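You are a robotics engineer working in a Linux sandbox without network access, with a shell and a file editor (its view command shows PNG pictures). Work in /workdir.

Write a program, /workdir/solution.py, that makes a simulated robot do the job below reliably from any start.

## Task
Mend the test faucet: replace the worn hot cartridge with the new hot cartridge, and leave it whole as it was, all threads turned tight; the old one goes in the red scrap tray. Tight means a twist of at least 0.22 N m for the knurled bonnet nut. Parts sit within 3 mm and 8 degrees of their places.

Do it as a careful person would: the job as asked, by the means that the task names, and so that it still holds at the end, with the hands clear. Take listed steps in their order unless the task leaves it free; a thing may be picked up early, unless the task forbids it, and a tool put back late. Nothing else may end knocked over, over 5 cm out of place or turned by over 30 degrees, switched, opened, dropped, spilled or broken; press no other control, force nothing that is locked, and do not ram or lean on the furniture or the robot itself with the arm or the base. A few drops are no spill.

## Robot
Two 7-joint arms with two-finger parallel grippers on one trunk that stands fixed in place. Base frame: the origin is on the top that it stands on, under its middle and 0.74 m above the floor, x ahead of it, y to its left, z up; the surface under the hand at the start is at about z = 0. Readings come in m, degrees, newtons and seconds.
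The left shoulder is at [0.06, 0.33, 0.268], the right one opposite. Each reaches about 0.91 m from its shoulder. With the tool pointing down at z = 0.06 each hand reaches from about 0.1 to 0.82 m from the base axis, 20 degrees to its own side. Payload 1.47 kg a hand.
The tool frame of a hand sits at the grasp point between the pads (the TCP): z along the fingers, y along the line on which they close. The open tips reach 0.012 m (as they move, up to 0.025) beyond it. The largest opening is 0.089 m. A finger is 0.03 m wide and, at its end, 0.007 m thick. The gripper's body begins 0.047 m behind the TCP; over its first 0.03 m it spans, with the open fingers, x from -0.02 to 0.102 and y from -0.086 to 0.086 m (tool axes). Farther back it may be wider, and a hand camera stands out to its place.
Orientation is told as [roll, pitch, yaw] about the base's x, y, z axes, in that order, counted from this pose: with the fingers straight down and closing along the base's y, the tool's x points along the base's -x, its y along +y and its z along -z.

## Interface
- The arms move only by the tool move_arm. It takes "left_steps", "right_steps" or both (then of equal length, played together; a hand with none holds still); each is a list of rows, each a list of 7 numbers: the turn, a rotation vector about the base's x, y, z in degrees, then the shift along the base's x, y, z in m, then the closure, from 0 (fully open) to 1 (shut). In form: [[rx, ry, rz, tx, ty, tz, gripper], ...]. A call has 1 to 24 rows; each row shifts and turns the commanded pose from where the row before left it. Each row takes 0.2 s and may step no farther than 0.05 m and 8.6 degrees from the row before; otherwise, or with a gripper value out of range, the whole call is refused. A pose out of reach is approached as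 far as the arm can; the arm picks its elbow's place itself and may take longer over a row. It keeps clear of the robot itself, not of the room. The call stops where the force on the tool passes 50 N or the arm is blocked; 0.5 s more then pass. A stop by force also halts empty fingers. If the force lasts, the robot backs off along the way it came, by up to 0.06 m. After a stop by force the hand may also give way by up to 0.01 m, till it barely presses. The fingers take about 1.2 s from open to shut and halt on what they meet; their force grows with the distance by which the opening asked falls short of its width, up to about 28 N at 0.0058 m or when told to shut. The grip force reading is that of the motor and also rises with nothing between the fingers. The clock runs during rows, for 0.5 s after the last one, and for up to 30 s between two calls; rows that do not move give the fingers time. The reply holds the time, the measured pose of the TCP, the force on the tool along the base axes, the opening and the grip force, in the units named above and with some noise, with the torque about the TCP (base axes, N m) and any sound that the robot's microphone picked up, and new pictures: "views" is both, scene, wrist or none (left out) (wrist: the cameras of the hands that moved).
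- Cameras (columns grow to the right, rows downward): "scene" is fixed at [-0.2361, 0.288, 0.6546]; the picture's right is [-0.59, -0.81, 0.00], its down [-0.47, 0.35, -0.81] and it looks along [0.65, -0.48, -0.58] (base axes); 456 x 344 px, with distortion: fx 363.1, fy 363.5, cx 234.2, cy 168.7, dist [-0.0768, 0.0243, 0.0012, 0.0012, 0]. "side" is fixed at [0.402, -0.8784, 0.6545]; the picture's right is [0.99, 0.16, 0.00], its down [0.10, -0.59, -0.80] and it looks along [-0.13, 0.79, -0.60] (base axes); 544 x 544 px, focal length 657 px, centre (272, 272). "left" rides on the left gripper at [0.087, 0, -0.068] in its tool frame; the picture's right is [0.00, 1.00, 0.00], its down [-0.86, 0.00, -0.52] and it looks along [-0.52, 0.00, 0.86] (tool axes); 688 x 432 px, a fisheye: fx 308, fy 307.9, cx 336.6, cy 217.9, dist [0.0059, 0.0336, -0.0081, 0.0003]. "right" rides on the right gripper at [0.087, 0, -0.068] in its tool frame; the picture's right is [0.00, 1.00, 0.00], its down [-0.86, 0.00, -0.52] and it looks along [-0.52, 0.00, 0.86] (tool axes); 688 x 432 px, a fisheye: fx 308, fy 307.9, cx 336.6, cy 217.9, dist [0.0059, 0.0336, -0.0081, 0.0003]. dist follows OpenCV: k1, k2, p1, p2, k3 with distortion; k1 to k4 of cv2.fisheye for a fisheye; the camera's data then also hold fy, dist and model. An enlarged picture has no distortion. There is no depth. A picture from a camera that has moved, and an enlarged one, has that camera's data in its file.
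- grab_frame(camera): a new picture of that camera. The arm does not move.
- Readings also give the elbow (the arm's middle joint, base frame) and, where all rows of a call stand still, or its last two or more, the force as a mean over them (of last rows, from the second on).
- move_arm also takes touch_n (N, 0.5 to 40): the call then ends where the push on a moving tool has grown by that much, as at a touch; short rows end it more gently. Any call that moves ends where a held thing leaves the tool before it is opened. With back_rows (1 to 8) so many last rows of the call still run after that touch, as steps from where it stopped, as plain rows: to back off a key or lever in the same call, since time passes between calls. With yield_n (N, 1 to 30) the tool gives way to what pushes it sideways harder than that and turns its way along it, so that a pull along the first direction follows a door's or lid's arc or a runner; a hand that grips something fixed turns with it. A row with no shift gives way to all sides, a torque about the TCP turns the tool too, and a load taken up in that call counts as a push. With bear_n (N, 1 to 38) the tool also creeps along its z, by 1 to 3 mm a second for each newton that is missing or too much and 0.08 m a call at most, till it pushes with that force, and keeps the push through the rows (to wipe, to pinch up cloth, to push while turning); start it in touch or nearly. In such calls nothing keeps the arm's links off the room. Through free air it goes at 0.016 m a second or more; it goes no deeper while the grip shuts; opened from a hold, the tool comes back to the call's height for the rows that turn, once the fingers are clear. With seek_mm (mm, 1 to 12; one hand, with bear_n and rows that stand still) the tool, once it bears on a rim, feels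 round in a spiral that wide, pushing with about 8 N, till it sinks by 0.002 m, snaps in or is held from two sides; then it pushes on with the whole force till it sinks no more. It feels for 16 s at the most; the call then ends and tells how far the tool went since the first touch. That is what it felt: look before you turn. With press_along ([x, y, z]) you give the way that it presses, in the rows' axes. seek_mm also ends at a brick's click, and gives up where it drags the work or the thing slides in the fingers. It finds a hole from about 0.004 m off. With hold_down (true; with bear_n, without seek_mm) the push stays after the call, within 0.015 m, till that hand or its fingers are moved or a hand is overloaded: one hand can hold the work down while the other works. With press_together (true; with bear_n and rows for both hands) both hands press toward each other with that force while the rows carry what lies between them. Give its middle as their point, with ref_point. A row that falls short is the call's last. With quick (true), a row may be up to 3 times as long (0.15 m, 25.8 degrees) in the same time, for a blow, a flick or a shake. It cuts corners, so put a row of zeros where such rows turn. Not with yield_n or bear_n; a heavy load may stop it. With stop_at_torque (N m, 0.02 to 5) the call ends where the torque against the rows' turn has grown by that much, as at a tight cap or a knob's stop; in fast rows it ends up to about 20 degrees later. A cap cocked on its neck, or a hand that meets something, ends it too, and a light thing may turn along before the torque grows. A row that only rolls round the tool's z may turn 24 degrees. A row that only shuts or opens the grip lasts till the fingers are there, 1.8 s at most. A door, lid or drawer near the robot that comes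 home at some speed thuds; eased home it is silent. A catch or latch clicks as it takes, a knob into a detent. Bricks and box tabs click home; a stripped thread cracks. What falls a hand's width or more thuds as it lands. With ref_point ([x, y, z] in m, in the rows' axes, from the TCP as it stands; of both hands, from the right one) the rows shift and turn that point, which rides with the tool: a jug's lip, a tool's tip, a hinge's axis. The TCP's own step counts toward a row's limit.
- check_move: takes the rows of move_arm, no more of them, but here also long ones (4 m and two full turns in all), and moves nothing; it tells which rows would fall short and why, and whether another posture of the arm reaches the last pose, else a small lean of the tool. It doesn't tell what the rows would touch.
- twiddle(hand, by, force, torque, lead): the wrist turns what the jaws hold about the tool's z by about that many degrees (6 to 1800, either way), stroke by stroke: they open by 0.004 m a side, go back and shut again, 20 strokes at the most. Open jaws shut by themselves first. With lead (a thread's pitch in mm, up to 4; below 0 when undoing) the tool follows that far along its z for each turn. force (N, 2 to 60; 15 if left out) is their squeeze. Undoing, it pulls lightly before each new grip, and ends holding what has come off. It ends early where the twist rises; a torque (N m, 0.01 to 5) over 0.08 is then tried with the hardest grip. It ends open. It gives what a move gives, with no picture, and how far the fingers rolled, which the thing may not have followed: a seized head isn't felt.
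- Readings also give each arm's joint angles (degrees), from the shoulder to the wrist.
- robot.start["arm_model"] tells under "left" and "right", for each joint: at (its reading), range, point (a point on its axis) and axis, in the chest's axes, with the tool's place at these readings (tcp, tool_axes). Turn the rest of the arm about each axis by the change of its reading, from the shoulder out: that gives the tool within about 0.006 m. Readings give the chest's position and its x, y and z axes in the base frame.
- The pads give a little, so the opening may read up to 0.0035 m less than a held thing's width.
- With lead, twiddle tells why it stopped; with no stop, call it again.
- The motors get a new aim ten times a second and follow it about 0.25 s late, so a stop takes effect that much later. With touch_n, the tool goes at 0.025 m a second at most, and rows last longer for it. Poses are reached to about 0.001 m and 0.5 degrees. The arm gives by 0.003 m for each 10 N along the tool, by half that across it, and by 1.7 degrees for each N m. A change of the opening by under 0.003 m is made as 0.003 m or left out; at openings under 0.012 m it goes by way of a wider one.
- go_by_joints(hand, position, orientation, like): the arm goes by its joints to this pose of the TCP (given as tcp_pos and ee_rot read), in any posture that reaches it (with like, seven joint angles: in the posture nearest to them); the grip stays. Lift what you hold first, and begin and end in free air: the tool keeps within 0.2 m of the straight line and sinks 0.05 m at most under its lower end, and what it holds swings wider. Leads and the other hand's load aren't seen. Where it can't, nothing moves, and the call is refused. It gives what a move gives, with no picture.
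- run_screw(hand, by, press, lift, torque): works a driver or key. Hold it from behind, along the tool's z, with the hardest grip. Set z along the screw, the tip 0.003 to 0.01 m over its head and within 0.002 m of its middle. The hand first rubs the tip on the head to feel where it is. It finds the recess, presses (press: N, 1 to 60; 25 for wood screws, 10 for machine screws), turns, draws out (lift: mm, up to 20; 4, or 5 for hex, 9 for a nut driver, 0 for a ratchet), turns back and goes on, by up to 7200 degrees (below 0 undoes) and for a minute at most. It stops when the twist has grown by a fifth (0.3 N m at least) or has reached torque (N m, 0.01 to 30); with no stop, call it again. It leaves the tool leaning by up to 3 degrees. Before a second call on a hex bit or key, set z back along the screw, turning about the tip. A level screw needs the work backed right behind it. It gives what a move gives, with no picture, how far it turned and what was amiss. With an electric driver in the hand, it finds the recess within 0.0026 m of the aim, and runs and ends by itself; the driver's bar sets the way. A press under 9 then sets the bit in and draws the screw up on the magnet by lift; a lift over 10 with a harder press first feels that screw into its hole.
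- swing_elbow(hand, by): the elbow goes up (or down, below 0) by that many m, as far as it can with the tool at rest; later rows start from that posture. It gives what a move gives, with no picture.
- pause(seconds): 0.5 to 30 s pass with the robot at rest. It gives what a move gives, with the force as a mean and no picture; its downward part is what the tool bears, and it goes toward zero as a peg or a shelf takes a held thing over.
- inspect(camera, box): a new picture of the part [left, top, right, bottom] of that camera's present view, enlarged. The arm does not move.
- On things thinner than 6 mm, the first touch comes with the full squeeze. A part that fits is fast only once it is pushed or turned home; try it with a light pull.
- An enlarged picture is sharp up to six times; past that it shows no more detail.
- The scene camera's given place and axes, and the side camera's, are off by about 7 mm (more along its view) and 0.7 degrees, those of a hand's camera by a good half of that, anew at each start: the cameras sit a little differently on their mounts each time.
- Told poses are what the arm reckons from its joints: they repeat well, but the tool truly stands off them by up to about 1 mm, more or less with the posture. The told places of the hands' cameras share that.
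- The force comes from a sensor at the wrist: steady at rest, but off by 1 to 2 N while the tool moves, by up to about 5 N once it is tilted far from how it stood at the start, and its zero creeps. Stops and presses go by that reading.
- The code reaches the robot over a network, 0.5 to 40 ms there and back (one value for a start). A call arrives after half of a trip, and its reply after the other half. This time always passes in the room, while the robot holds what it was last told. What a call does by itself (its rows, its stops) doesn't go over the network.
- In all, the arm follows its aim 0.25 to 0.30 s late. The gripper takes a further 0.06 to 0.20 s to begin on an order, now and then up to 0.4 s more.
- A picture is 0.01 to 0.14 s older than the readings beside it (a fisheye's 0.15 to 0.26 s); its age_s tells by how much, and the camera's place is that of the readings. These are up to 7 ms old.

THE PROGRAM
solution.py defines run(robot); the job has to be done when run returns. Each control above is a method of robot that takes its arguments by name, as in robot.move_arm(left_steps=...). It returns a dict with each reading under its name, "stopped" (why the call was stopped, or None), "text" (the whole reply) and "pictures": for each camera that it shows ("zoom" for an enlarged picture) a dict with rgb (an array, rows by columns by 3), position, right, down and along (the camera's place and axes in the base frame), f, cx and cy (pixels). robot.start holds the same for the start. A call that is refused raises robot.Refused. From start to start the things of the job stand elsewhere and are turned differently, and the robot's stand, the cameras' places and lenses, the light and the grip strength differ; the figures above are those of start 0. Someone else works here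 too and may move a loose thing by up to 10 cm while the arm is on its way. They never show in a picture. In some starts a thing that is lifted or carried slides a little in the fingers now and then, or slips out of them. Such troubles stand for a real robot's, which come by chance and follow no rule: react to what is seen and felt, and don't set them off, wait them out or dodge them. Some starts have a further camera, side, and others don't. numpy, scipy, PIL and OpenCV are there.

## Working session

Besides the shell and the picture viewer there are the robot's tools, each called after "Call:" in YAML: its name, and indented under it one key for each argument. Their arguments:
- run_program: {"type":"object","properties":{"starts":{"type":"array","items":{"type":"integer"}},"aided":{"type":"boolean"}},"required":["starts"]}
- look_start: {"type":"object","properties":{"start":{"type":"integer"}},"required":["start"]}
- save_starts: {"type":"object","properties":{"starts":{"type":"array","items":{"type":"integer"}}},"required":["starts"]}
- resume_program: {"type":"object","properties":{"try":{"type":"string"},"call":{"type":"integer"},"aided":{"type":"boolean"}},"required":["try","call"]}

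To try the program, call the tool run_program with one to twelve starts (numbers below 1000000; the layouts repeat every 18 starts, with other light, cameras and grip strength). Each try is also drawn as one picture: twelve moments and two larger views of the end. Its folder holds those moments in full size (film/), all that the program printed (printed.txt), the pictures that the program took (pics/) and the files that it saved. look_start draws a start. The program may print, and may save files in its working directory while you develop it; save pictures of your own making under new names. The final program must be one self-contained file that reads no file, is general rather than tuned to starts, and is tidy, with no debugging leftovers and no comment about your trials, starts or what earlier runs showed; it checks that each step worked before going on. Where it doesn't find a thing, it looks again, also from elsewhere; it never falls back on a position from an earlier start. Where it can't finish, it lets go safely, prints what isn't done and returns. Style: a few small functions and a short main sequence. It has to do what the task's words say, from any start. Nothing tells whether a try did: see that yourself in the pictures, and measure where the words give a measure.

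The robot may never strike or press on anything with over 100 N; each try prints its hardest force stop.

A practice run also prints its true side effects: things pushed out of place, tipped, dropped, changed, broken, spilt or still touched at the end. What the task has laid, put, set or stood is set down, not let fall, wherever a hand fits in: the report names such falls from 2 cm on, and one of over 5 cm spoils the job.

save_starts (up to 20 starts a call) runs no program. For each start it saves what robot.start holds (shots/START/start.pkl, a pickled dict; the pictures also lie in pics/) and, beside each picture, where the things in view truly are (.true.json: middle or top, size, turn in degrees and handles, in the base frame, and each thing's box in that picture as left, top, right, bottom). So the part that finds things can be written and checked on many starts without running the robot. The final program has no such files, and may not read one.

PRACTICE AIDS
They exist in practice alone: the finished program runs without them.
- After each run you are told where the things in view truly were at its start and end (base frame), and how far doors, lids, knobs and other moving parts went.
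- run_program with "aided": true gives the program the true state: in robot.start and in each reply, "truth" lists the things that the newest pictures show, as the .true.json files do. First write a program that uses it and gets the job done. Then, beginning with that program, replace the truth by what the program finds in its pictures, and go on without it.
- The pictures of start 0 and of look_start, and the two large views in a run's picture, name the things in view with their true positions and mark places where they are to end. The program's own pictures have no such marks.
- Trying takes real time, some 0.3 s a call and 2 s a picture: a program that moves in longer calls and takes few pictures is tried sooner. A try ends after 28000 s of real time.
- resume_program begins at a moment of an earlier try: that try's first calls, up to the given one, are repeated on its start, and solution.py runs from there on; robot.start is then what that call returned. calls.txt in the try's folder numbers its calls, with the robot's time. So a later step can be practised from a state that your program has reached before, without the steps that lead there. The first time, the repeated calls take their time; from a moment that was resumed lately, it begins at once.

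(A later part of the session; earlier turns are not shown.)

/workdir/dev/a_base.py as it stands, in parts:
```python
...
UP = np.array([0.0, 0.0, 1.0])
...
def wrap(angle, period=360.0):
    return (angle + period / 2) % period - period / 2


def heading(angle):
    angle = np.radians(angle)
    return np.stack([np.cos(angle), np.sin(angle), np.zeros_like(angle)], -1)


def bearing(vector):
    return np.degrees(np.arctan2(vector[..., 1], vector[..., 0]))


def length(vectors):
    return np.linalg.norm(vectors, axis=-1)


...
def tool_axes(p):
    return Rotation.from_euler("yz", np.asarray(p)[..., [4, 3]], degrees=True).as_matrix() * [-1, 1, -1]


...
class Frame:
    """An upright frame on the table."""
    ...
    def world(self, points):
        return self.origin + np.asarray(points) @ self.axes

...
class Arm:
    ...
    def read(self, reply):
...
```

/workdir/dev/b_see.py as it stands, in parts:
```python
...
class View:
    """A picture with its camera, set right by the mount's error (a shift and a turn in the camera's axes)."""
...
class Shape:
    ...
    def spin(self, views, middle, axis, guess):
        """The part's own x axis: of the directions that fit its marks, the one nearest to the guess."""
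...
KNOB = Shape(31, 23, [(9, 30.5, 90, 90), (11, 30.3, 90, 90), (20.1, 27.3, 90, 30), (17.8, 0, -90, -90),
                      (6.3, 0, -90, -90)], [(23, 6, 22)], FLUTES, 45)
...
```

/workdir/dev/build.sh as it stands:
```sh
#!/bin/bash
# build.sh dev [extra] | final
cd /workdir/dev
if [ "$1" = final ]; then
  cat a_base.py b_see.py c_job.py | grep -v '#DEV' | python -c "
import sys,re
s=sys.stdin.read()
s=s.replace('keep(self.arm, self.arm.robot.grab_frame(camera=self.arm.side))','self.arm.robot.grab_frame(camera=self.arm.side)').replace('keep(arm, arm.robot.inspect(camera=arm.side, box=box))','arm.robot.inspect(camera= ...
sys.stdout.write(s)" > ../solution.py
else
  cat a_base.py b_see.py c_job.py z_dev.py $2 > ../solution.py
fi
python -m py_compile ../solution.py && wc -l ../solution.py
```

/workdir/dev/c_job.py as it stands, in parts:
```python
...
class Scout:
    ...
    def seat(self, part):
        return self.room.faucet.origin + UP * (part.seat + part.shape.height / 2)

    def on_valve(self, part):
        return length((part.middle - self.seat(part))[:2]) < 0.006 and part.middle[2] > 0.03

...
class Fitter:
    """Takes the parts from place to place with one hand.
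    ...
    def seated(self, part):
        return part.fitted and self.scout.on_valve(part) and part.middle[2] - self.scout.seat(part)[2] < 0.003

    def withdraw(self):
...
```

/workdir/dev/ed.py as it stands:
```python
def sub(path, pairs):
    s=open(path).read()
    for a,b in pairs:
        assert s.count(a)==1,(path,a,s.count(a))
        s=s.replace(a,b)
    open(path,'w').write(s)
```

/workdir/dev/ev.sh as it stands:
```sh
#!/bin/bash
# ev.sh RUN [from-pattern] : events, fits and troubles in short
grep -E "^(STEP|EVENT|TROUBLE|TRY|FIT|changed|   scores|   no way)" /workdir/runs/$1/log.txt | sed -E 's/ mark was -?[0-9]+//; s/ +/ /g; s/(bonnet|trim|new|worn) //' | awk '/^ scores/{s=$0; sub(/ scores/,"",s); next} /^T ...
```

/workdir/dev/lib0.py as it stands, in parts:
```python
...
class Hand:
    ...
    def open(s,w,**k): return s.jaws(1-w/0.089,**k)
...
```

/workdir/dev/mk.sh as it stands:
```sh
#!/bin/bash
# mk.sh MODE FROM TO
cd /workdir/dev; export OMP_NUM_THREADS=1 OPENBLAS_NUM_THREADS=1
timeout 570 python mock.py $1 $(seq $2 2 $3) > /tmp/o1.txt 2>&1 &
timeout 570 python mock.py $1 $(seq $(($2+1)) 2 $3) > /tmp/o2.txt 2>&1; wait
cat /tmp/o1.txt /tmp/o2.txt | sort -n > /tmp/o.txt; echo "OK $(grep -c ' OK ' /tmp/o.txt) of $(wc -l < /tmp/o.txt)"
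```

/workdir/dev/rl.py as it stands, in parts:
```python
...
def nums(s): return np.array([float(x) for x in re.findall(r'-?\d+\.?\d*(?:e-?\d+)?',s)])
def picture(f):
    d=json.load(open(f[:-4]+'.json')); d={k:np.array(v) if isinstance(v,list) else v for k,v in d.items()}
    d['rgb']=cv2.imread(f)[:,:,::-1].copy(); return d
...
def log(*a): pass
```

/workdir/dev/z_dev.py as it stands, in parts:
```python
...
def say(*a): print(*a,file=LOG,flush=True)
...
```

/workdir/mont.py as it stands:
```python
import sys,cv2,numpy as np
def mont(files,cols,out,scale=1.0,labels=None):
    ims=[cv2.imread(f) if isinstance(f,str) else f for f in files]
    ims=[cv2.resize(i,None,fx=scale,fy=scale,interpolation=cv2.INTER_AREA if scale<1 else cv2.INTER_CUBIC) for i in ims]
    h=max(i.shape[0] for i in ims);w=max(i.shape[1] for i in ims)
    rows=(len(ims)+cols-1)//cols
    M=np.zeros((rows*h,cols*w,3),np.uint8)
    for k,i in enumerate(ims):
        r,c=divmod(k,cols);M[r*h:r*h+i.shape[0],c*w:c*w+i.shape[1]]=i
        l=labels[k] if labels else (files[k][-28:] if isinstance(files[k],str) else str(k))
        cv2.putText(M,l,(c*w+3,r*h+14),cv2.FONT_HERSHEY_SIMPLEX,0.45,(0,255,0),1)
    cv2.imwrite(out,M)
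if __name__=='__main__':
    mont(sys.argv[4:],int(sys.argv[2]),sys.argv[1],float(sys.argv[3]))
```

```bash
cd /workdir/dev; sed -n 20,38p rl.py; cat > t36.py <<'EOF'
from rl import *
for d in sorted(glob.glob('/workdir/runs/02[0-5]_start*')):
    run=d.split('/')[-1]
    try: L=open(d+'/log.txt').read().split('\n')
    except FileNotFoundError: continue
    files=sorted((f for f in glob.glob(d+'/pics/*.png') if '/000_' not in f),key=lambda f:int(f.split('/')[-1].split('_')[0]))
    for i,l in enumerate(L):
        if l.startswith('cal '): x=nums(l)[2:]; mount=np.r_[x[:3]/1000,np.radians(x[3:])]
        if l.startswith('room '): x=nums(l); f=Frame(x[:2],x[3])
        if l.startswith('PIC'): k=int(l.split()[1])-1
        if l.startswith(('  l t=','  r t=')): p=nums(l.split('[')[1].split(']')[0])
        if l.startswith('GAUGE') and L[i-1].startswith('FIT knob') and 'yaw' in L[i-1] and k<len(files):
            x=nums(L[i-1]); m=f.world(x[1:4]/1000); yaw,tilt=x[-2:]
            v=View(picture(files[k]),mount); A=tool_axes(p)
            v.window=lambda pts:np.abs((pts-p[:3])@A[:,1])<0.45*0.0455
            s=bearing(KNOB.spin([v],m,UP,heading(f.yaw)))
            print(run,'score',x[0],'true off %.1f'%wrap(yaw-f.yaw,45),'tilt',tilt,'measured %.1f'%wrap(s-f.yaw,45),'err %.1f'%wrap(s-yaw,45),'hand',p[3:].round(),L[i])
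EOF
python t36.py; cd ..; python mont.py /tmp/n207.png 3 0.5 runs/026_start207/pics/{226,238,242,269,280,351}_zoom.png
```

```text
    files=sorted(f for f in glob.glob(f'/workdir/runs/{run}/pics/*.png') if '/000_' not in f)
    files.sort(key=lambda f:int(f.split('/')[-1].split('_')[0]))
    out=[];pend=[];mount=None;step='';L=open(f'/workdir/runs/{run}/log.txt').read().split('\n')
    for k,l in enumerate(L):
        if l.startswith('cal '): x=nums(l)[2:]; mount=np.r_[x[:3]/1000,np.radians(x[3:])]
        if l.startswith('room '): x=nums(l); faucet=Frame(x[:2],x[3])
        if l.startswith('STEP'): step=l[5:]
        if l.startswith('PIC'):
            if 'zoom' in l: pend.append(files[int(l.split()[1])-1])
            else: pend=[]
        if l.startswith('FIT'):
            m=re.match(r'FIT (.*) score (\S+) \[(.*?)\] axis \[(.*?)\] mark was (\S+) (.*)',l)
            mid=faucet.world(nums(m[3])/1000); e=nums(m[6])
            out.append(dict(run=run,name=m[1],score=float(m[2]),mid=mid,axis=unit(nums(m[4])),true=mid-e[:3]/1000 if len(e) else None,yaw=e[3] if len(e) else None,files=pend[-2:],mount=mount,faucet=faucet,step=step,
                            kind='gauge' if L[k+1].startswith('GAUGE') else 'examine' if len(pend)>1 else 'sight')); pend=[]
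    return out
def views(d): return [View(picture(f),d['mount']) for f in d['files']]
def runs(pat): return sorted(p.split('/')[-2] for p in glob.glob(f'/workdir/runs/{pat}/log.txt'))
def log(*a): pass
020_start1 score 0.52 true off 0.1 tilt 0.0 measured 0.5 err 0.4 hand [-90.  -0.] GAUGE [ 0.6  0.  11.6] [ 0.5 -0.5 11.5]
020_start7 score 0.43 true off -0.0 tilt 0.0 measured 0.5 err 0.5 hand [-90.   0.] GAUGE [ 0.2 -0.3 11.9] [ 0.7 -0.3 12.3]
021_start57 score 0.54 true off 0.2 tilt 0.0 measured 1.0 err 0.8 hand [-0. -0.] GAUGE [-0.9  0.  11.5] [-1.4  0.4 11.9]
021_start60 score 0.53 true off -0.1 tilt 0.0 measured 1.0 err 1.1 hand [-90.   0.] GAUGE [ 0.6 -0.  12.5] [ 1.2  1.2 11.5]
021_start62 score 0.48 true off 0.3 tilt 0.0 measured 0.0 err -0.3 hand [-45.   0.] GAUGE [-0.3  0.  12. ] [ 0.5  0.3 11.5]
021_start66 score 0.47 true off -0.2 tilt 0.0 measured 1.0 err 1.2 hand [-45.  -0.] GAUGE [ 0.   0.  11.5] [ 0.2  0.9 11.9]
024_start112 score 0.42 true off -0.3 tilt 0.0 measured -0.5 err -0.2 hand [-45.   0.] GAUGE [ 0.3  0.  12.1] [ 0.2  0.3 12. ]
024_start113 score 0.5 true off -0.1 tilt 0.0 measured 0.5 err 0.6 hand [-90.   0.] GAUGE [-0.1 -0.  11.8] [-0.  0. 12.]
024_start114 score 0.51 true off 0.3 tilt 0.0 measured 0.5 err 0.2 hand [-45.  -0.] GAUGE [-0.3 -0.  12. ] [-0.6 -0.4 12.5]
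024_start115 score 0.45 true off -0.3 tilt 0.0 measured 0.0 err 0.3 hand [-90.   0.] GAUGE [ 0.2 -0.  12.1] [ 0.3 -0.6 11.8]
024_start116 score 0.47 true off -0.9 tilt 0.0 measured -1.0 err -0.1 hand [-46.   0.] GAUGE [ 0.3  0.  12. ] [ 0.8 -0.1 12.2]
024_start117 score 0.48 true off -0.1 tilt 0.0 measured 0.0 err 0.1 hand [-135.   -0.] GAUGE [-0.4 -0.  11.7] [-0.   0.6 11.2]
024_start119 score 0.46 true off -0.2 tilt 0.0 measured -2.5 err -2.3 hand [-134.    0.] GAUGE [-0.3  0.  11.9] [ 0.7  0.7 11.8]
024_start120 score 0.49 true off -0.3 tilt 0.0 measured 2.5 err 2.8 hand [-90.  -1.] GAUGE [ 0.8  0.  11.8] [ 1.1  0.5 11.6]
024_start33 score 0.44 true off -0.0 tilt 0.0 measured 3.0 err 3.0 hand [-45.   0.] GAUGE [-0.4  0.  11.9] [-0.4  0.5 12.2]
024_start51 score 0.45 true off -0.8 tilt 0.0 measured 0.5 err 1.3 hand [-46.   0.] GAUGE [ 1. -0. 12.] [ 0.9  1.1 11.7]
024_start69 score 0.48 true off 0.1 tilt 0.0 measured -1.5 err -1.6 hand [-45.   0.] GAUGE [ 0.2  0.  12.4] [ 0.7 -0.3 13.1]
025_start76 score 0.42 true off -0.3 tilt 0.0 measured 1.0 err 1.3 hand [-45.  -0.] GAUGE [ 0.9  0.  11.8] [ 1.3  1.7 11.7]
025_start77 score 0.47 true off 0.3 tilt 0.0 measured 0.0 err -0.3 hand [-91.  -0.] GAUGE [ 0.2 -0.  12.3] [ 1.5 -0.1 11.4]
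025_start78 score 0.46 true off 0.5 tilt 0.0 measured 0.0 err -0.5 hand [-46.   0.] GAUGE [ 0.2  0.  12.1] [ 0.3  1.5 12.2]
025_start79 score 0.46 true off 0.0 tilt 0.0 measured -0.5 err -0.5 hand [-90.   0.] GAUGE [ 0.3 -0.  12.2] [ 0.5  0.2 11.9]
025_start80 score 0.43 true off 0.1 tilt 0.0 measured 1.5 err 1.4 hand [-45.  -0.] GAUGE [ 0.7 -0.  12.3] [ 0.8 -0.3 12.6]
025_start81 score 0.46 true off 0.7 tilt 0.0 measured -1.0 err -1.7 hand [-136.   -0.] GAUGE [ 0.4  0.  12. ] [ 1.1  0.5 10.7]
025_start83 score 0.54 true off -2.3 tilt 0.0 measured -2.0 err 0.3 hand [-179.    0.] GAUGE [-0.2  0.  12.3] [ 2.3  1.4 10.4]
025_start85 score 0.46 true off 0.8 tilt 0.0 measured -2.0 err -2.8 hand [-45.   1.] GAUGE [ 0.5  0.  12.2] [ 1.6  1.6 12.1]
025_start86 score 0.5 true off -0.0 tilt 0.0 measured 0.5 err 0.5 hand [-45.  -0.] GAUGE [ 0.6  0.  11.8] [ 0.6 -0.2 11.1]
025_start87 score 0.47 true off -0.3 tilt 0.0 measured 0.5 err 0.8 hand [-44.  -0.] GAUGE [ 0.8  0.  11.8] [ 1.   1.  11.4]
025_start88 score 0.46 true off -1.1 tilt 0.0 measured -0.5 err 0.6 hand [-135.   -0.] GAUGE [-0.1 -0.  12. ] [-0.   0.2 11.6]
025_start89 score 0.51 true off 0.0 tilt 0.0 measured -0.5 err -0.5 hand [-135.    0.] GAUGE [ 0.1  0.4 11.6] [ 0.2  0.2 11.7]
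```

View /tmp/n207.png

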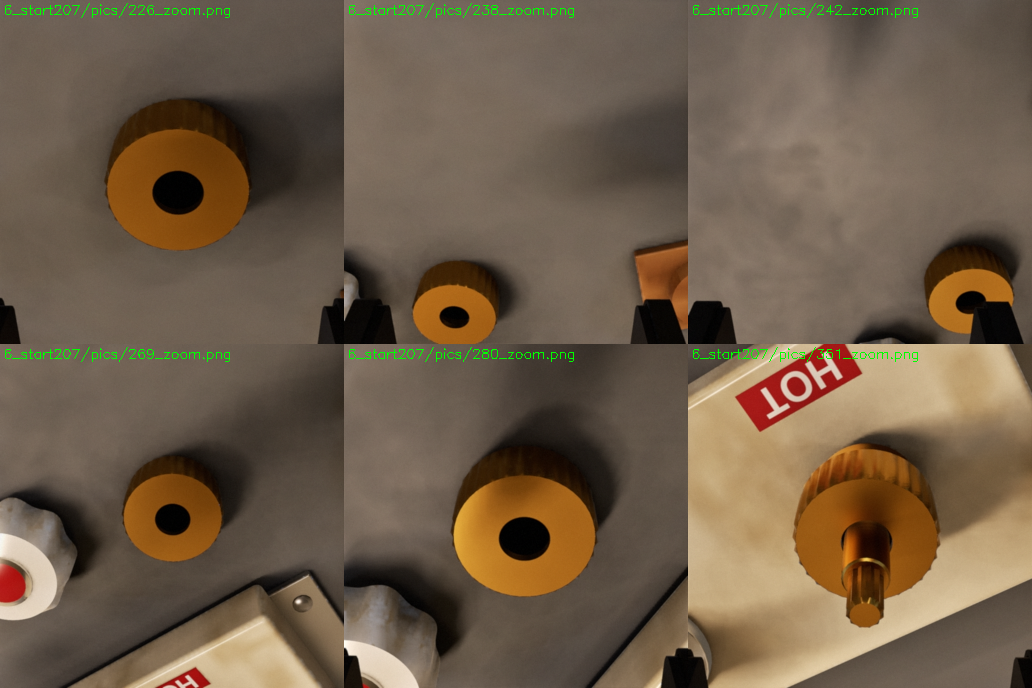

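```bash
cd /workdir/dev; python - <<'EOF'
s=open('t36.py').read()
s=s.replace("""            v.window=lambda pts:np.abs((pts-p[:3])@A[:,1])<0.45*0.0455
            s=bearing(KNOB.spin([v],m,UP,heading(f.yaw)))
            print(run,'score',x[0],'true off %.1f'%wrap(yaw-f.yaw,45),'tilt',tilt,'measured %.1f'%wrap(s-f.yaw,45),'err %.1f'%wrap(s-yaw,45),'hand',p[3:].round(),L[i])
""","""            e=[]
            for w in(0.3,0.45,0.5,1):
                v.window=lambda pts:np.abs((pts-p[:3])@A[:,1])<w*0.0455
                e.append(wrap(bearing(KNOB.spin([v],m,UP,heading(f.yaw)))-yaw,45))
            E.append(e); print(run,np.round(e,1),x[-5:-2])
""").replace("for d in sorted","E=[]\nfor d in sorted")+"print(np.sqrt(np.mean(np.square(E),0)),np.abs(E).max(0))\n"
open('t37.py','w').write(s)
EOF
python t37.py
```

```text
020_start1 [0.9 0.4 0.4 0.4] [-0.3  1.3  0. ]
020_start7 [1.  0.5 0.5 0. ] [-0.3  0.8  0.5]
021_start57 [0.3 0.8 0.3 0.3] [-0.1  0.5 -0.5]
021_start60 [ 1.1  1.1 -0.9 -0.4] [ 1.5 -0.3  0.6]
021_start62 [-0.3 -0.3 -0.3 -0.3] [-0.3  1.3  1.2]
021_start66 [-1.8  1.2  0.7 -0.3] [-0.4  1.8  0. ]
024_start112 [ 0.3 -0.2  0.8  0.8] [-0.3  0.6 -0.2]
024_start113 [-0.4  0.6  0.6  0.6] [-0.   0.9 -0.1]
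024_start114 [-0.3  0.2  0.2  0.2] [ 0.2  0.4 -0.2]
024_start115 [1.3 0.3 0.3 0.3] [-0.8  0.2 -0.3]
024_start116 [-1.1 -0.1 -0.1 -0.1] [-0.7  0.4 -0.2]
024_start117 [-0.4  0.1  0.6  0.1] [1.2 0.7 1. ]
024_start119 [-1.8 -2.3 -2.3 -2.3] [1.  0.1 0.4]
024_start120 [3.3 2.8 1.3 0.8] [0.4 1.4 0.5]
024_start33 [-1.5  3.   1.5  1. ] [-0.2  1.2 -0.7]
024_start51 [0.8 1.3 0.8 0.3] [1.  0.5 0.2]
024_start69 [-2.6 -1.6 -1.6 -1.6] [-1.4  0.3 -0.8]
025_start76 [-1.2  1.3  0.8  1.3] [0.2 1.8 0.7]
025_start77 [-0.3 -0.3  0.7  0.7] [-0.  1. -0.]
025_start78 [-0.5 -0.5 -0.5 -0.5] [ 1.1  1.2 -0.2]
025_start79 [-0.  -0.5 -0.5 -0. ] [-0.2 -0.3  0.7]
025_start80 [1.4 1.4 1.4 1.4] [-0.7  0.3 -0.2]
025_start81 [-1.7 -1.7 -1.2 -1.2] [-0.3  1.   1.6]
025_start83 [0.3 0.3 0.3 0.3] [-0.  -1.3  1.4]
025_start85 [-3.3 -2.8 -3.3 -3.3] [ 1.4  1.2 -0. ]
025_start86 [0.5 0.5 0.5 0.5] [-0.6 -0.3  0.8]
025_start87 [1.3 0.8 0.8 0.8] [ 0.9  0.7 -0.1]
025_start88 [0.1 0.6 0.6 0.6] [ 0.8 -0.1  0.4]
025_start89 [-1.5 -0.5 -0.  -0. ] [ 0.5 -0.3  0.6]
[1.3865 1.2852 1.077  1.015 ] [3.3429 3.0165 3.3429 3.3429]
```

```bash
cd /workdir/dev; cat > t38.py <<'EOF'
from rl import *
E=[]
for d in sorted(glob.glob('/workdir/runs/0[12]?_start*')):
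    run=d.split('/')[-1]
    if run<'018': continue
    try: L=open(d+'/log.txt').read().split('\n')
    except FileNotFoundError: continue
    files=sorted((f for f in glob.glob(d+'/pics/*.png') if '/000_' not in f),key=lambda f:int(f.split('/')[-1].split('_')[0]))
    for i,l in enumerate(L):
        if l.startswith('cal '): x=nums(l)[2:]; mount=np.r_[x[:3]/1000,np.radians(x[3:])]
        if l.startswith('room '): x=nums(l); f=Frame(x[:2],x[3])
        if l.startswith('PIC'): k=int(l.split()[1])-1
        if l.startswith('FIT knob') and 'yaw' in l and not L[i+1].startswith('GAUGE') and k<len(files):
            x=nums(l)
            if length(x[1:3])>5 or x[3]<80: continue
            m=f.world(x[1:4]/1000); yaw,tilt=x[-2:]
            v=View(picture(files[k]),mount)
            E.append(wrap(bearing(KNOB.spin([v],m,UP,heading(f.yaw)))-yaw,45))
print(len(E),np.round(E,1),np.abs(E).max())
EOF
python t38.py
```

```text
122 [-0.1 -0.6 -0.4  0.   0.   0.6  0.6  0.4 -0.1 -0.5  0.  -0.6  0.1 -0.3  0.2 -0.1  0.2 -0.3 -0.4 -0.4 -0.4 -0.4  0.1  0.1  0.2 -0.3 -0.3 -0.3  0.2  0.2  0.7  0.7 -0.1 -0.3 -0.8  0.1  0.1 -1.  -0.5
 -0.  -0.   0.1 -0.1 -0.1  0.1  0.2  0.5 -0.4 -0.1  0.1  0.2  0.   0.  -0.5 -0.5 -0.1  0.2 -0.2  0.5 -0.4 -0.2 -0.2 -0.3  0.3  0.6  0.6  0.2 -0.3 -0.8  0.7  0.2  0.2  0.7  0.3  0.3  0.1  0.6 -0.3
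  0.2  0.3  0.3 -0.1  0.4  0.1  0.1  0.6  0.2  0.2  0.8  0.8  0.   0.5  0.3 -0.2 -0.1 -1.1  0.3 -0.7 -0.3 -0.3  0.   0.  -0.  -0.   0.4 -0.1 -0.7 -1.2  0.3  1.3  0.2  0.2  0.   0.5  0.3  0.8  0.6
  4.1  0.5 -0.   0.5  0.5] 4.051600586601495
```

```bash
cd /workdir/dev; cp ../solution.py final_026.py; python - <<'EOF'
from ed import sub
sub('c_job.py',[('''        return part.fitted and self.scout.on_valve(part) and part.middle[2] - self.scout.seat(part)[2] < 0.003
''','''        """Whether the part is down on its seat and, if it is the knob, has its flutes in line with the faucet."""
        down = self.scout.on_valve(part) and part.middle[2] - self.scout.seat(part)[2] < 0.003
        awry = part is self.knob and abs(wrap(bearing(part.mark) - self.room.faucet.yaw, KNOB.period)) > 6
        return part.fitted and down and not awry
''')])
EOF
cat > x_knob.py <<'EOF'

_put=Fitter.put_on
def put_on(self,part):
    if part is self.knob and not hasattr(self,'bent'):
        self.bent=1; self.in_hand[2]=Rotation.from_euler('z',11,degrees=True).apply(self.in_hand[2]); say('EVENT knob turned')
    return _put(self,part)
Fitter.put_on=put_on
EOF
./mk.sh plain 0 17; ./mk.sh drop 0 35; grep FAIL /tmp/o.txt; ./build.sh dev x_knob.py
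```

```text
OK 18 of 18
OK 36 of 36
1341 ../solution.py
```

Call:
run_program:
  starts: [204,209]
  aided: true

```text
start 204: the program ran to its end; ended at 1033 s after 726 calls; force stops 0; side effects: none; picture: runs/027_start204/film.png
truly, at the start (base frame, m): hot cartridge middle [0.175, 0.115, 0.028], turned 110.0 degrees; trim sleeve middle [0.247, -0.007, 0.048], turned -45.0 degrees; trim sleeve middle [0.389, -0.148, 0.048], turned -45.0 degrees; hot knob middle [0.247, -0.007, 0.092], turned -45.0 degrees; cold knob middle [0.389, -0.148, 0.092], turned -45.0 degrees; red scrap tray top [0.474, -0.318, 0.004], turned -45.0 degrees; red scrap tray middle [0.474, -0.318, 0.011], turned -45.0 degrees; leaflet middle [0.526, 0.109, 0.133], turned -52.0 degrees
truly, at the end (base frame, m): hot cartridge middle [0.248, -0.007, 0.062], turned 135.0 degrees; trim sleeve middle [0.248, -0.007, 0.048], turned -45.0 degrees; trim sleeve middle [0.389, -0.148, 0.048], turned -45.0 degrees; hot knob middle [0.247, -0.007, 0.092], turned -45.0 degrees; cold knob middle [0.389, -0.148, 0.092], turned -45.0 degrees; worn hot cartridge middle [0.476, -0.316, 0.032], turned -90.0 degrees; red scrap tray top [0.474, -0.318, 0.004], turned -45.0 degrees; leaflet middle [0.526, 0.109, 0.133], turned -52.0 degrees; faucet grease tin middle [0.148, 0.53, 0.02], turned -45.0 degrees
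With the bonnet nut: the fingers did not close on it.
The faucet is mended.

start 209: the program ran to its end; ended at 511 s after 361 calls; force stops 0; side effects: none; picture: runs/027_start209/film.png
truly, at the start (base frame, m): hot cartridge middle [0.503, 0.462, 0.028], turned 55.0 degrees; trim sleeve middle [0.453, 0.212, 0.048], turned -135.0 degrees; cold cartridge middle [0.311, 0.071, 0.062], turned -135.0 degrees; trim sleeve middle [0.311, 0.071, 0.048], turned -135.0 degrees; hot knob middle [0.453, 0.212, 0.092], turned -135.0 degrees; cold knob middle [0.311, 0.071, 0.092], turned -135.0 degrees; worn hot cartridge middle [0.453, 0.212, 0.062], turned -135.0 degrees; red scrap tray top [0.141, -0.014, 0.004], turned -135.0 degrees; leaflet middle [0.573, -0.053, 0.133], turned -132.0 degrees; red scrap tray middle [0.141, -0.014, 0.011], turned -135.0 degrees
truly, at the end (base frame, m): hot cartridge middle [0.452, 0.213, 0.062], turned 45.0 degrees; trim sleeve middle [0.452, 0.212, 0.048], turned -134.0 degrees; cold cartridge middle [0.311, 0.071, 0.062], turned -135.0 degrees; trim sleeve middle [0.311, 0.071, 0.048], turned -135.0 degrees; hot knob middle [0.453, 0.212, 0.092], turned -135.0 degrees; cold knob middle [0.311, 0.071, 0.092], turned -135.0 degrees; worn hot cartridge middle [0.141, -0.013, 0.032], turned -150.0 degrees; red scrap tray top [0.141, -0.014, 0.004], turned -135.0 degrees; leaflet middle [0.573, -0.053, 0.133], turned -132.0 degrees
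The faucet is mended.
```

```bash
cd /workdir/dev; ./build.sh final; ./ev.sh 027_start204 170; echo; ./ev.sh 027_start209 170 | tail -12
```

```text
1290 ../solution.py
TRY cartridge score 0.42 [-138.6 33.9 27.6] axis [-0.02 0.01 1. ] err [ 0.5 0.6 -0.4] yaw 110.0 tilt 0 [0.42 0.42]
FIT cartridge score 0.42 [-138.6 33.9 28. ] axis [0. 0. 1.] err [0.5 0.6 0. ] yaw 110.0 tilt 0
STEP take off the knob
FIT knob score 0.60 [-0.3 0.1 92.4] axis [0. 0. 1.] err [1.8 0.6 0.4] yaw -45.0 tilt 0
FIT knob score 0.66 [ -9.8 -118.6 15.5] axis [0. 0. 1.] err [ 0.8 0.8 -0.5] yaw -89.0 tilt 0
STEP take off the sleeve
FIT sleeve score 0.56 [ 0.1 -0. 47.4] axis [0. 0. 1.] err [ 1.9 0.2 -0.6] yaw -45.0 tilt 0
FIT sleeve score 0.61 [ 220. -119.2 17.5] axis [0. 0. 1.] err [ 2. -0.9 -0.5] yaw -90.0 tilt 0
STEP take off the nut
FIT nut score 0.46 [ 0.2 -0.8 50.2] axis [0. 0. 1.] err [ 1.5 -0.4 -0.8] yaw -45.0 tilt 0
FIT nut score 0.70 [331.4 79.2 8.5] axis [0. 0. 1.] err [ 1.3 0.5 -0.5] yaw -102.0 tilt 0
STEP scrap the cartridge
FIT cartridge score 0.38 [ 1.1 0.4 60.9] axis [0. 0. 1.] err [ 2.9 -0.2 -1.1] yaw -45.0 tilt 0
FIT cartridge score 0.53 [380.9 -54.8 32. ] axis [0. 0. 1.] err [2. 0. 0.] yaw -90.0 tilt 0
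STEP fit the cartridge
FIT cartridge score 0.62 [-137.8 34.8 28. ] axis [0. 0. 1.] err [1.7 0.7 0. ] yaw 110.0 tilt 0
FIT cartridge score 0.43 [ -1. 0.1 148.5] axis [0. 0. 1.] err [1.3 0. 0.5] yaw 135.0 tilt 0
FIT cartridge score 0.36 [ 0.2 0.2 62.2] axis [-0. -0. 1.] err [2.2 0.3 0.2] yaw 135.0 tilt 0
STEP fit the nut
FIT nut score 0.73 [331.2 79.1 8.5] axis [0. 0. 1.] err [ 1.2 0.6 -0.5] yaw -102.0 tilt 0
TROUBLE nut the fingers did not close on it
TRY nut score 0.02 [344.8 90.7 6.4] axis [-0.02 -0.23 -0.97] err [-17. 76.2 -2.6] yaw -96.0 tilt 0 [0.01 0.03]
changed [([-0.03, 0.018, 0.03], 0.86), ([0.41, -0.062, 0.004], 0.58), ([-0.146, 0.038, 0.0], 0.52), ([0.356, -0.048, 0.004], 0.35), ([-0.034, -0.088, 0.0], 0.31), ([0.006
TRY nut score 0.17 [343.3 -24.9 25.5] axis [ 0.65 0.75 -0.1 ] None [0.12 0.23]
TRY nut score 0.14 [338.8 -32.4 12. ] axis [-0.03 0.08 -1. ] None [0.09 0.14 0.15 0.13]
TRY nut score 0.23 [428.8 -80.6 22.7] axis [ 0.7 -0.7 -0.13] None [0.3 0.17]
TRY nut score 0.17 [421.4 -83.6 12.9] axis [ 0.02 0.02 -1. ] None [0.2 0.16 0.18 0.12]
TRY nut score 0.17 [ 235. -125.2 48.3] axis [ 0.07 -0.2 0.98] None [0.06 0.28]
TRY nut score 0.15 [ 221.2 -119.7 33. ] axis [0.24 0.3 0.92] None [0.18 0.08 0.31 0.13]
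TRY nut score 0.02 [545.8 7.3 18.5] axis [ 0.64 0.71 -0.29] None [0.02 0.03]
TRY nut score 0.19 [ 202.9 -115.9 49.4] axis [ 0.04 -0.02 1. ] None [0.02 0.37]
TRY nut score 0.16 [ 219. -118. 32.9] axis [ 0.19 -0.06 0.98] None [0.14 0.17 0.16 0.22]
TRY nut score 0.02 [563.3 -3.7 19.7] axis [ 0.67 0.32 -0.67] None [0.03 0.01]
TRY nut score 0.21 [-47.5 -21.4 48.9] axis [ 0.69 -0.7 0.16] None [0.15 0.27]
TRY nut score 0.09 [-67.2 -13.8 23.1] axis [ 0.72 -0.7 0.04] None [ 0.15 0.26 0.03 -0.01]
TRY nut score 0.19 [ -2.1 -104.6 40.2] axis [-0.1 -0.03 0.99] None [0.05 0.32]
TRY nut score 0.10 [ -7.1 -113.3 28. ] axis [0.01 0.03 1. ] None [0.11 0.28 0.08 0.04]
TRY nut score 0.15 [-49.1 26.8 47.9] axis [ 0.69 -0.7 0.21] None [0.16 0.14]
TRY nut score 0.17 [ -12.6 -101.7 43.3] axis [-0.13 -0.09 0.99] None [0.03 0.31]
TRY nut score 0.15 [ -9.8 -118.9 35.1] axis [-0.05 -0.17 0.98] None [0.15 0.16 0.09 0.16]
TRY nut score 0.24 [-69.5 26. 12.1] axis [ 0.7 -0.64 0.33] None [0.21 0.27]
TRY nut score 0.12 [-64.4 26.2 12.3] axis [ 0.69 -0.73 -0.05] None [ 0.08 0.17 -0. 0.28]
TRY nut score 0.01 [-158.9 16.3 17.6] axis [0.17 0.98 0.11] None [0.01 0.02]
TRY nut score 0.18 [-149. -69.9 17.3] axis [0.18 0.26 0.95] None [0.25 0.12]
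TRY nut score 0.17 [-161.2 -81.7 1.1] axis [0.21 0.02 0.98] None [0.18 0.16 0.13 0.33]
TRY nut score 0.17 [265.5 27.2 13.6] axis [ 0.7 -0.71 0.06] None [0.06 0.28]
TRY nut score 0.10 [265.6 26.4 11.4] axis [ 0.71 -0.7 0.05] err [ 65.6 -28.8 -39.6] yaw -45.0 tilt 0 [0.09 0.29 0.11 0.01]
TRY nut score 0.16 [424. -35.2 24.5] axis [ 0.69 -0.71 -0.1 ] None [0.18 0.14]
TRY nut score 0.21 [268.8 -20.1 13.8] axis [-0.61 0.6 0.51] None [0.21 0.22]
TRY nut score 0.13 [269.8 -20.6 15.6] axis [-0.63 0.58 0.52] None [0.17 0.21 0.02 0.09]
TRY nut score 0.15 [ 0.3 0.7 47.2] axis [-0.23 0.08 -0.97] None [0.16 0.15]
TRY nut score 0.17 [ -1.2 -117.6 38.1] axis [-0.11 -0.09 0.99] None [0.04 0.3 ]
TRY nut score 0.11 [ -5.2 -115.7 31.3] axis [-0.11 -0.29 0.95] None [ 0.15 0.23 0.07 -0. ]
TRY nut score 0.25 [ 222.4 -116.6 49.8] axis [ 0.71 -0.02 0.7 ] None [0.04 0.46]
TRY nut score 0.15 [ 219.8 -118.3 36.4] axis [ 0.4 -0.17 0.9 ] None [0.15 0.34 0.11 0.15]
TRY nut score 0.16 [380.9 -25.4 28.9] axis [-0.71 -0.7 0.02] None [0.25 0.06]
TRY nut score 0.17 [417.8 -24.7 23.4] axis [0.7 0.72 0.01] err [-47.7 -57. 14.4] yaw -96.0 tilt 0 [0.2 0.15 0.31 0.04]
FIT nut score 0.17 [417.8 -24.7 23.4] axis [0.7 0.72 0.01] err [-47.7 -57. 14.4] yaw -96.0 tilt 0
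TRY nut score 0.60 [411.2 49.9 8.9] axis [-0. -0.01 1. ] err [ 0.8 0.2 -0.1] yaw -96.0 tilt 0 [0.58 0.63]
FIT nut score 0.60 [411.2 49.9 8.5] axis [0. 0. 1.] err [ 0.8 0.2 -0.5] yaw -96.0 tilt 0
FIT nut score 0.71 [411.1 50.2 8.5] axis [0. 0. 1.] err [ 0.8 0.5 -0.5] yaw -96.0 tilt 0
FIT nut score 0.61 [ 3.3 -2.2 128.2] axis [0. 0. 1.] err [ 2.6 1.4 -0.8] yaw -157.0 tilt 0
FIT nut score 0.77 [-131.2 88.2 8.5] axis [0. 0. 1.] err [ 1.2 0.6 -0.5] yaw 158.0 tilt 0
FIT nut score 0.70 [-131.2 88.1 8.5] axis [0. 0. 1.] err [ 1.2 0.5 -0.5] yaw 158.0 tilt 0
FIT nut score 0.63 [ 1.2 0.5 127.4] axis [0. 0. 1.] err [ 2.1 0.7 -0.6] yaw -157.0 tilt 0
FIT nut score 0.49 [ 0. 0.4 50.5] axis [0. 0. 1.] err [ 2.2 0.5 -0.5] yaw -171.0 tilt 0
STEP fit the sleeve
FIT sleeve score 0.61 [ 219.6 -119.2 17.5] axis [0. 0. 1.] err [ 1.7 -0.7 -0.5] yaw -90.0 tilt 0
FIT sleeve score 0.53 [ 0.5 1.2 137.9] axis [0. 0. 1.] err [ 2.1 0.7 -0.1] yaw -45.0 tilt 0
FIT sleeve score 0.55 [ 0.1 0.1 47.4] axis [ 0. -0. 1.] err [ 1. 0.2 -0.6] yaw -45.0 tilt 0
STEP fit the knob
FIT knob score 0.66 [ -9.4 -118.4 15.5] axis [0. 0. 1.] err [ 1.2 0.6 -0.5] yaw -89.0 tilt 0
EVENT knob turned
FIT knob score 0.51 [ 0.4 -0.2 135. ] axis [0. 0. 1.] err [1. 0.8 0. ] yaw -34.0 tilt 0
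FIT knob score 0.56 [-0.3 0.2 92.6] axis [0. 0. 1.] err [1.8 0.7 0.6] yaw -34.0 tilt 0
FIT knob score 0.56 [-0.4 0.1 92.3] axis [0. 0. 1.] err [1.7 0.7 0.3] yaw -34.0 tilt 0
FIT knob score 0.48 [ 0. -0.2 135.8] axis [0. 0. 1.] err [ 1.8 0.1 -0.2] yaw -45.0 tilt 0
FIT knob score 0.60 [-0.2 0.2 92.2] axis [-0. 0. 1.] err [1.9 0.6 0.2] yaw -45.0 tilt 0

STEP fit the sleeve
FIT sleeve score 0.58 [-140.1 -0.4 17.5] axis [0. 0. 1.] err [ 0.3 -0.4 -0.5] yaw -120.0 tilt 0
FIT sleeve score 0.47 [ 0.4 1. 138.4] axis [0. 0. 1.] err [ 0.4 -1.1 0.4] yaw -134.0 tilt 0
FIT sleeve score 0.53 [ 0.7 0.6 47.3] axis [0. 0. 1.] err [-0.2 -1. -0.7] yaw -134.0 tilt 0
STEP fit the knob
FIT knob score 0.63 [ 0.4 -122.4 15.5] axis [0. 0. 1.] err [ 0.8 -0.2 -0.5] yaw -120.0 tilt 0
EVENT knob turned
FIT knob score 0.47 [ 0.3 0.6 135.6] axis [0. 0. 1.] err [ 0.2 -0.7 0.6] yaw -124.0 tilt 0
FIT knob score 0.61 [-0.2 0.6 92.4] axis [-0. 0. 1.] err [-0.5 -0.4 0.4] yaw -125.0 tilt 0
FIT knob score 0.60 [-0.5 0.7 92.6] axis [-0. 0. 1.] err [-0.2 -0.2 0.6] yaw -125.0 tilt 0
FIT knob score 0.47 [ 0.4 -0.1 135.4] axis [0. 0. 1.] err [ 0.6 -0.3 0.4] yaw -135.0 tilt 0
FIT knob score 0.61 [ 0.1 0.7 92.3] axis [ 0.01 -0. 1. ] err [-0.6 -0.6 0.3] yaw -135.0 tilt 0
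```

```bash
cd /workdir/runs/027_start204; n=$(grep -n "FIT bonnet nut score 0.71" log.txt | cut -d: -f1); sed -n "$((n-4)),$((n+62))p" log.txt | cut -c1-330 | sed -E "s/ j \[[^]]*\]//"; grep -A1 "^changed" log.txt | cut -c1-600
```

```text
   route 4 top 0.13 plan 0.5s [0.574, -0.264, 0.026, -285.374, 0.0] no. 1 [19.0, 27.0, -12.0, 117.0, 9.0, 36.0, 106.0]
  r t=689.2 [0.5734, -0.267, 0.1015, 74.8, -0.0] F [0.6, 0.0, -0.2] T [-0.02, 0.09, 0.0] w 0.0528 
  r t=690.2 [0.5733, -0.2671, 0.1018, 74.8, -0.0] F [0.7, 0.1, -0.3] T [-0.03, 0.1, 0.0] w 0.0528 
PIC 99 ['zoom']
FIT bonnet nut score 0.71 [411.1  50.2   8.5] axis [0. 0. 1.] mark was 15 err [ 0.8  0.5 -0.5] yaw -96.0 tilt 0
  r t=691.2 [0.5733, -0.267, 0.1018, 74.9, -0.0] F [0.8, 0.0, -0.1] T [-0.01, 0.12, 0.0] w 0.0528 
  r t=694.1 [0.5738, -0.2672, 0.0419, 74.9, -0.0] F [0.7, -0.3, 0.0] T [0.03, 0.1, 0.0] w 0.0528 
  r t=695.5 [0.5738, -0.2672, 0.0271, 74.9, -0.0] F [0.7, -0.4, -0.1] T [0.05, 0.11, -0.01] w 0.0528 
  r t=697.0 [0.5737, -0.2672, 0.0272, 74.9, -0.0] F [0.7, -0.2, 0.1] T [0.03, 0.12, 0.0] w 0.0387 
  r t=698.4 [0.5733, -0.2675, 0.0369, 74.9, -0.0] F [0.8, -0.2, -0.9] T [0.01, 0.12, -0.01] w 0.0387 
  r t=700.3 [0.5733, -0.267, 0.1023, 74.8, -0.0] F [0.6, -0.2, -0.8] T [0.02, 0.09, 0.0] w 0.0387 
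   route 46 top 0.20 plan 0.4s [0.245, -0.008, 0.069, -105.001, -0.0] no. 1 [42.0, -1.0, 19.0, 149.0, 1.0, 33.0, -16.0]
  r t=705.7 [0.4769, -0.0446, 0.2003, -127.1, -0.0] F [0.7, -0.1, -0.8] T [0.01, 0.11, 0.0] w 0.0387 
  r t=710.5 [0.2447, -0.0126, 0.147, 14.7998, 0.1] F [0.6, -0.3, -0.7] T [0.03, 0.1, 0.0] w 0.0387 
  r t=711.4 [0.2446, -0.0125, 0.1474, 14.7997, 0.1] F [0.7, 0.0, -0.5] T [-0.01, 0.11, 0.0] w 0.0387 
PIC 100 ['zoom']
FIT bonnet nut score 0.61 [  3.3  -2.2 128.2] axis [0. 0. 1.] mark was 15 err [ 2.6  1.4 -0.8] yaw -157.0 tilt 0
GAUGE [-3.6  0.  18.7] [-5.4  0.4 19.2]
  r t=712.8 [0.2428, -0.0136, 0.1246, 14.7998, 0.1] F [0.8, -0.2, -0.6] T [0.02, 0.12, 0.0] w 0.0387 
  r t=715.2 [0.2438, -0.0134, 0.1029, 14.7997, 0.1] F [0.8, 0.2, 0.5] T [0.01, 0.11, 0.0] w 0.0387 ['stopped in row 9 (right hand): TOUCH']
GAP bonnet nut 0.0332 [-0.  -4.9]
  r t=732.3 [0.2425, -0.014, 0.1029, 13.8026, -0.3] F [1.4, 0.5, 4.8] T [0.05, 0.05, 0.0] w 0.0387 ['the right tool went since the first touch: [-0.0014, -0.0013, 0.0]']
  r t=733.3 [0.2421, -0.0144, 0.103, 14.7026, -0.3] F [1.2, 0.2, 0.6] T [0.04, 0.1, 0.0] w 0.0387 ['stopped in row 2 (right hand): TOUCH']
GAP bonnet nut 0.0333 [-1.7 -5.9]
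  r t=750.4 [0.2443, -0.0147, 0.1028, 15.2021, -0.3] F [-0.5, -0.1, 6.5] T [0.1, 0.11, 0.01] w 0.0387 ['the right tool went since the first touch: [0.0018, -0.0005, 0.0]']
  r t=751.5 [0.2444, -0.015, 0.1026, 15.2035, -0.4] F [0.1, 0.0, 1.1] T [0.03, 0.1, 0.0] w 0.0387 ['stopped in row 3 (right hand): TOUCH']
GAP bonnet nut 0.0329 [ 0.6 -6.5]
  r t=768.6 [0.2459, -0.0144, 0.1026, 16.3007, -0.2] F [-0.3, 0.2, 4.4] T [0.02, 0.14, 0.01] w 0.0387 ['the right tool went since the first touch: [0.0014, 0.0008, 0.0]']
  r t=769.6 [0.2464, -0.0148, 0.1025, 15.401, -0.3] F [0.5, -0.1, 0.9] T [-0.02, 0.11, 0.01] w 0.0387 ['stopped in row 2 (right hand): TOUCH']
GAP bonnet nut 0.0328 [ 2.6 -6.3]
  r t=786.7 [0.2453, -0.0163, 0.1025, 14.4031, -0.3] F [1.3, 0.4, 5.3] T [0.1, 0.1, -0.01] w 0.0387 ['the right tool went since the first touch: [-0.0013, -0.0024, 0.0]']
  r t=787.8 [0.2461, -0.0152, 0.1024, 14.6052, -0.5001] F [0.5, -0.2, 0.6] T [0.04, 0.07, 0.0] w 0.0387 ['stopped in row 3 (right hand): TOUCH']
GAP bonnet nut 0.0327 [ 2.3 -6.7]
  r t=804.9 [0.2439, -0.0147, 0.1023, 14.2098, -0.8001] F [1.6, -0.3, 5.5] T [0.08, 0.09, -0.01] w 0.0387 ['the right tool went since the first touch: [-0.0023, -0.0002, 0.0002]']
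  r t=807.5 [0.2422, -0.0105, 0.1442, 15.2979, 0.3] F [0.7, -0.3, -0.8] T [0.04, 0.1, -0.01] w 0.0387 
   route 9 top 0.15 plan 0.8s [0.216, 0.151, 0.028, -30.0, -0.0] no. 1 [54.0, 26.0, 19.0, 120.0, -14.0, 36.0, -68.0]
  r t=809.9 [0.2148, 0.1499, 0.1396, -29.4049, 0.4001] F [0.4, 0.2, -1.1] T [-0.02, 0.07, 0.01] w 0.0387 
  r t=810.8 [0.2154, 0.149, 0.0993, -29.4049, 0.4001] F [0.5, -0.2, -0.6] T [0.02, 0.08, 0.01] w 0.0387 
  r t=814.0 [0.2149, 0.1498, 0.0336, -29.8042, 0.4] F [0.3, -0.2, -0.7] T [0.02, 0.05, 0.0] w 0.0387 
  r t=815.6 [0.2152, 0.1499, 0.027, -29.8042, 0.4] F [0.5, -0.9, 0.4] T [0.06, 0.11, 0.01] w 0.0387 ['stopped in row 6 (right hand): TOUCH']
  r t=817.0 [0.2152, 0.1499, 0.027, -29.8049, 0.4001] F [0.7, -0.5, 0.0] T [0.07, 0.1, 0.01] w 0.0528 
  r t=818.3 [0.2151, 0.1482, 0.1021, -29.8049, 0.4001] F [0.3, -0.2, -0.3] T [0.02, 0.05, 0.0] w 0.0528 
  r t=819.2 [0.2151, 0.1485, 0.1021, -29.8042, 0.4] F [0.6, -0.1, -0.2] T [0.02, 0.09, 0.0] w 0.0528 
PIC 101 ['zoom']
FIT bonnet nut score 0.77 [-131.2   88.2    8.5] axis [0. 0. 1.] mark was -90 err [ 1.2  0.6 -0.5] yaw 158.0 tilt 0
  r t=820.4 [0.2151, 0.1484, 0.1021, -29.8049, 0.4001] F [0.5, -0.1, -0.4] T [0.02, 0.07, 0.01] w 0.0528 
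   route 6 top 0.10 plan 0.5s [0.219, 0.149, 0.026, -60.075, 0.0] no. 1 [56.0, 26.0, 16.0, 121.0, -12.0, 35.0, -40.0]
  r t=822.1 [0.2199, 0.1479, 0.1015, -59.9, -0.0] F [0.8, -0.2, -0.2] T [0.02, 0.12, 0.0] w 0.0528 
  r t=823.0 [0.2198, 0.1479, 0.1016, -59.8, -0.0] F [0.9, -0.2, -0.2] T [0.03, 0.13, 0.0] w 0.0528 
PIC 102 ['zoom']
FIT bonnet nut score 0.70 [-131.2   88.1    8.5] axis [0. 0. 1.] mark was -90 err [ 1.2  0.5 -0.5] yaw 158.0 tilt 0
  r t=823.9 [0.2197, 0.1479, 0.1016, -59.8, -0.0] F [0.7, -0.3, -0.4] T [0.03, 0.11, 0.0] w 0.0528 
  r t=826.9 [0.2193, 0.1473, 0.041, -59.8, 0.0] F [0.6, 0.0, 0.0] T [-0.01, 0.09, 0.0] w 0.0528 
  r t=828.2 [0.2189, 0.1476, 0.0262, -59.8, -0.0] F [0.3, -0.2, 0.1] T [0.02, 0.05, 0.0] w 0.0528 
  r t=830.3 [0.219, 0.1476, 0.0263, -59.8, -0.0] F [0.7, -0.2, 0.2] T [0.03, 0.09, 0.0] w 0.0384 
  r t=831.6 [0.2192, 0.1475, 0.0363, -59.8, -0.0] F [0.4, -0.3, -0.6] T [0.03, 0.06, 0.0] w 0.0384 
  r t=833.6 [0.2193, 0.1473, 0.101, -59.8, -0.0] F [0.6, -0.2, -0.9] T [0.02, 0.1, 0.0] w 0.0384 
   route 10 top 0.15 plan 0.4s [0.25, -0.007, 0.068, -135.0, 0.0] no. 1 [42.0, -1.0, 17.0, 148.0, 0.0, 33.0, 14.0]
  r t=836.0 [0.2489, -0.0084, 0.1457, -14.9986, -0.2] F [0.7, -0.4, -1.0] T [0.03, 0.09, 0.01] w 0.0384 
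  r t=836.9 [0.249, -0.0078, 0.1458, -14.9986, -0.2] F [0.6, -0.2, -0.8] T [0.02, 0.09, 0.01] w 0.0384 
PIC 103 ['zoom']
FIT bonnet nut score 0.63 [  1.2   0.5 127.4] axis [0. 0. 1.] mark was -90 err [ 2.1  0.7 -0.6] yaw -157.0 tilt 0
GAUGE [ 0.6  0.  17.8] [-0.8  0.7 18.4]
  r t=838.2 [0.2474, -0.0079, 0.1225, -14.9984, -0.1] F [0.8, -0.2, -0.6] T [0.03, 0.12, 0.0] w 0.0384 
  r t=842.5 [0.2489, -0.0071, 0.0735, -15.1, 0.0] F [0.9, -0.1, 0.8] T [0.03, 0.08, -0.01] w 0.0384 ['stopped in row 19 (right hand): TOUCH']
GAP bonnet nut 0.0046 [1. 0.]
  r t=843.6 [0.2477, -0.0084, 0.0733, -15.0984, -0.1] F [0.4, -0.1, -0.2] T [0.02, 0.07, 0.0] w 0.0528 
changed [([-0.03, 0.018, 0.03], 0.86), ([0.41, -0.062, 0.004], 0.58), ([-0.146, 0.038, 0.0], 0.52), ([0.356, -0.048, 0.004], 0.35), ([-0.034, -0.088, 0.0], 0.31), ([0.006, -0.082, 0.0], 0.26), ([-0.084, 0.026, 0.0], 0.25), ([0.18, -0.116, 0.0], 0.25)]
shaped [([-0.158, -0.078, 0.0], 0.22), ([0.286, 0.02, 0.0], 0.17), ([0.462, -0.034, 0.0], 0.16), ([0.29, -0.018, 0.0], 0.15)]
```

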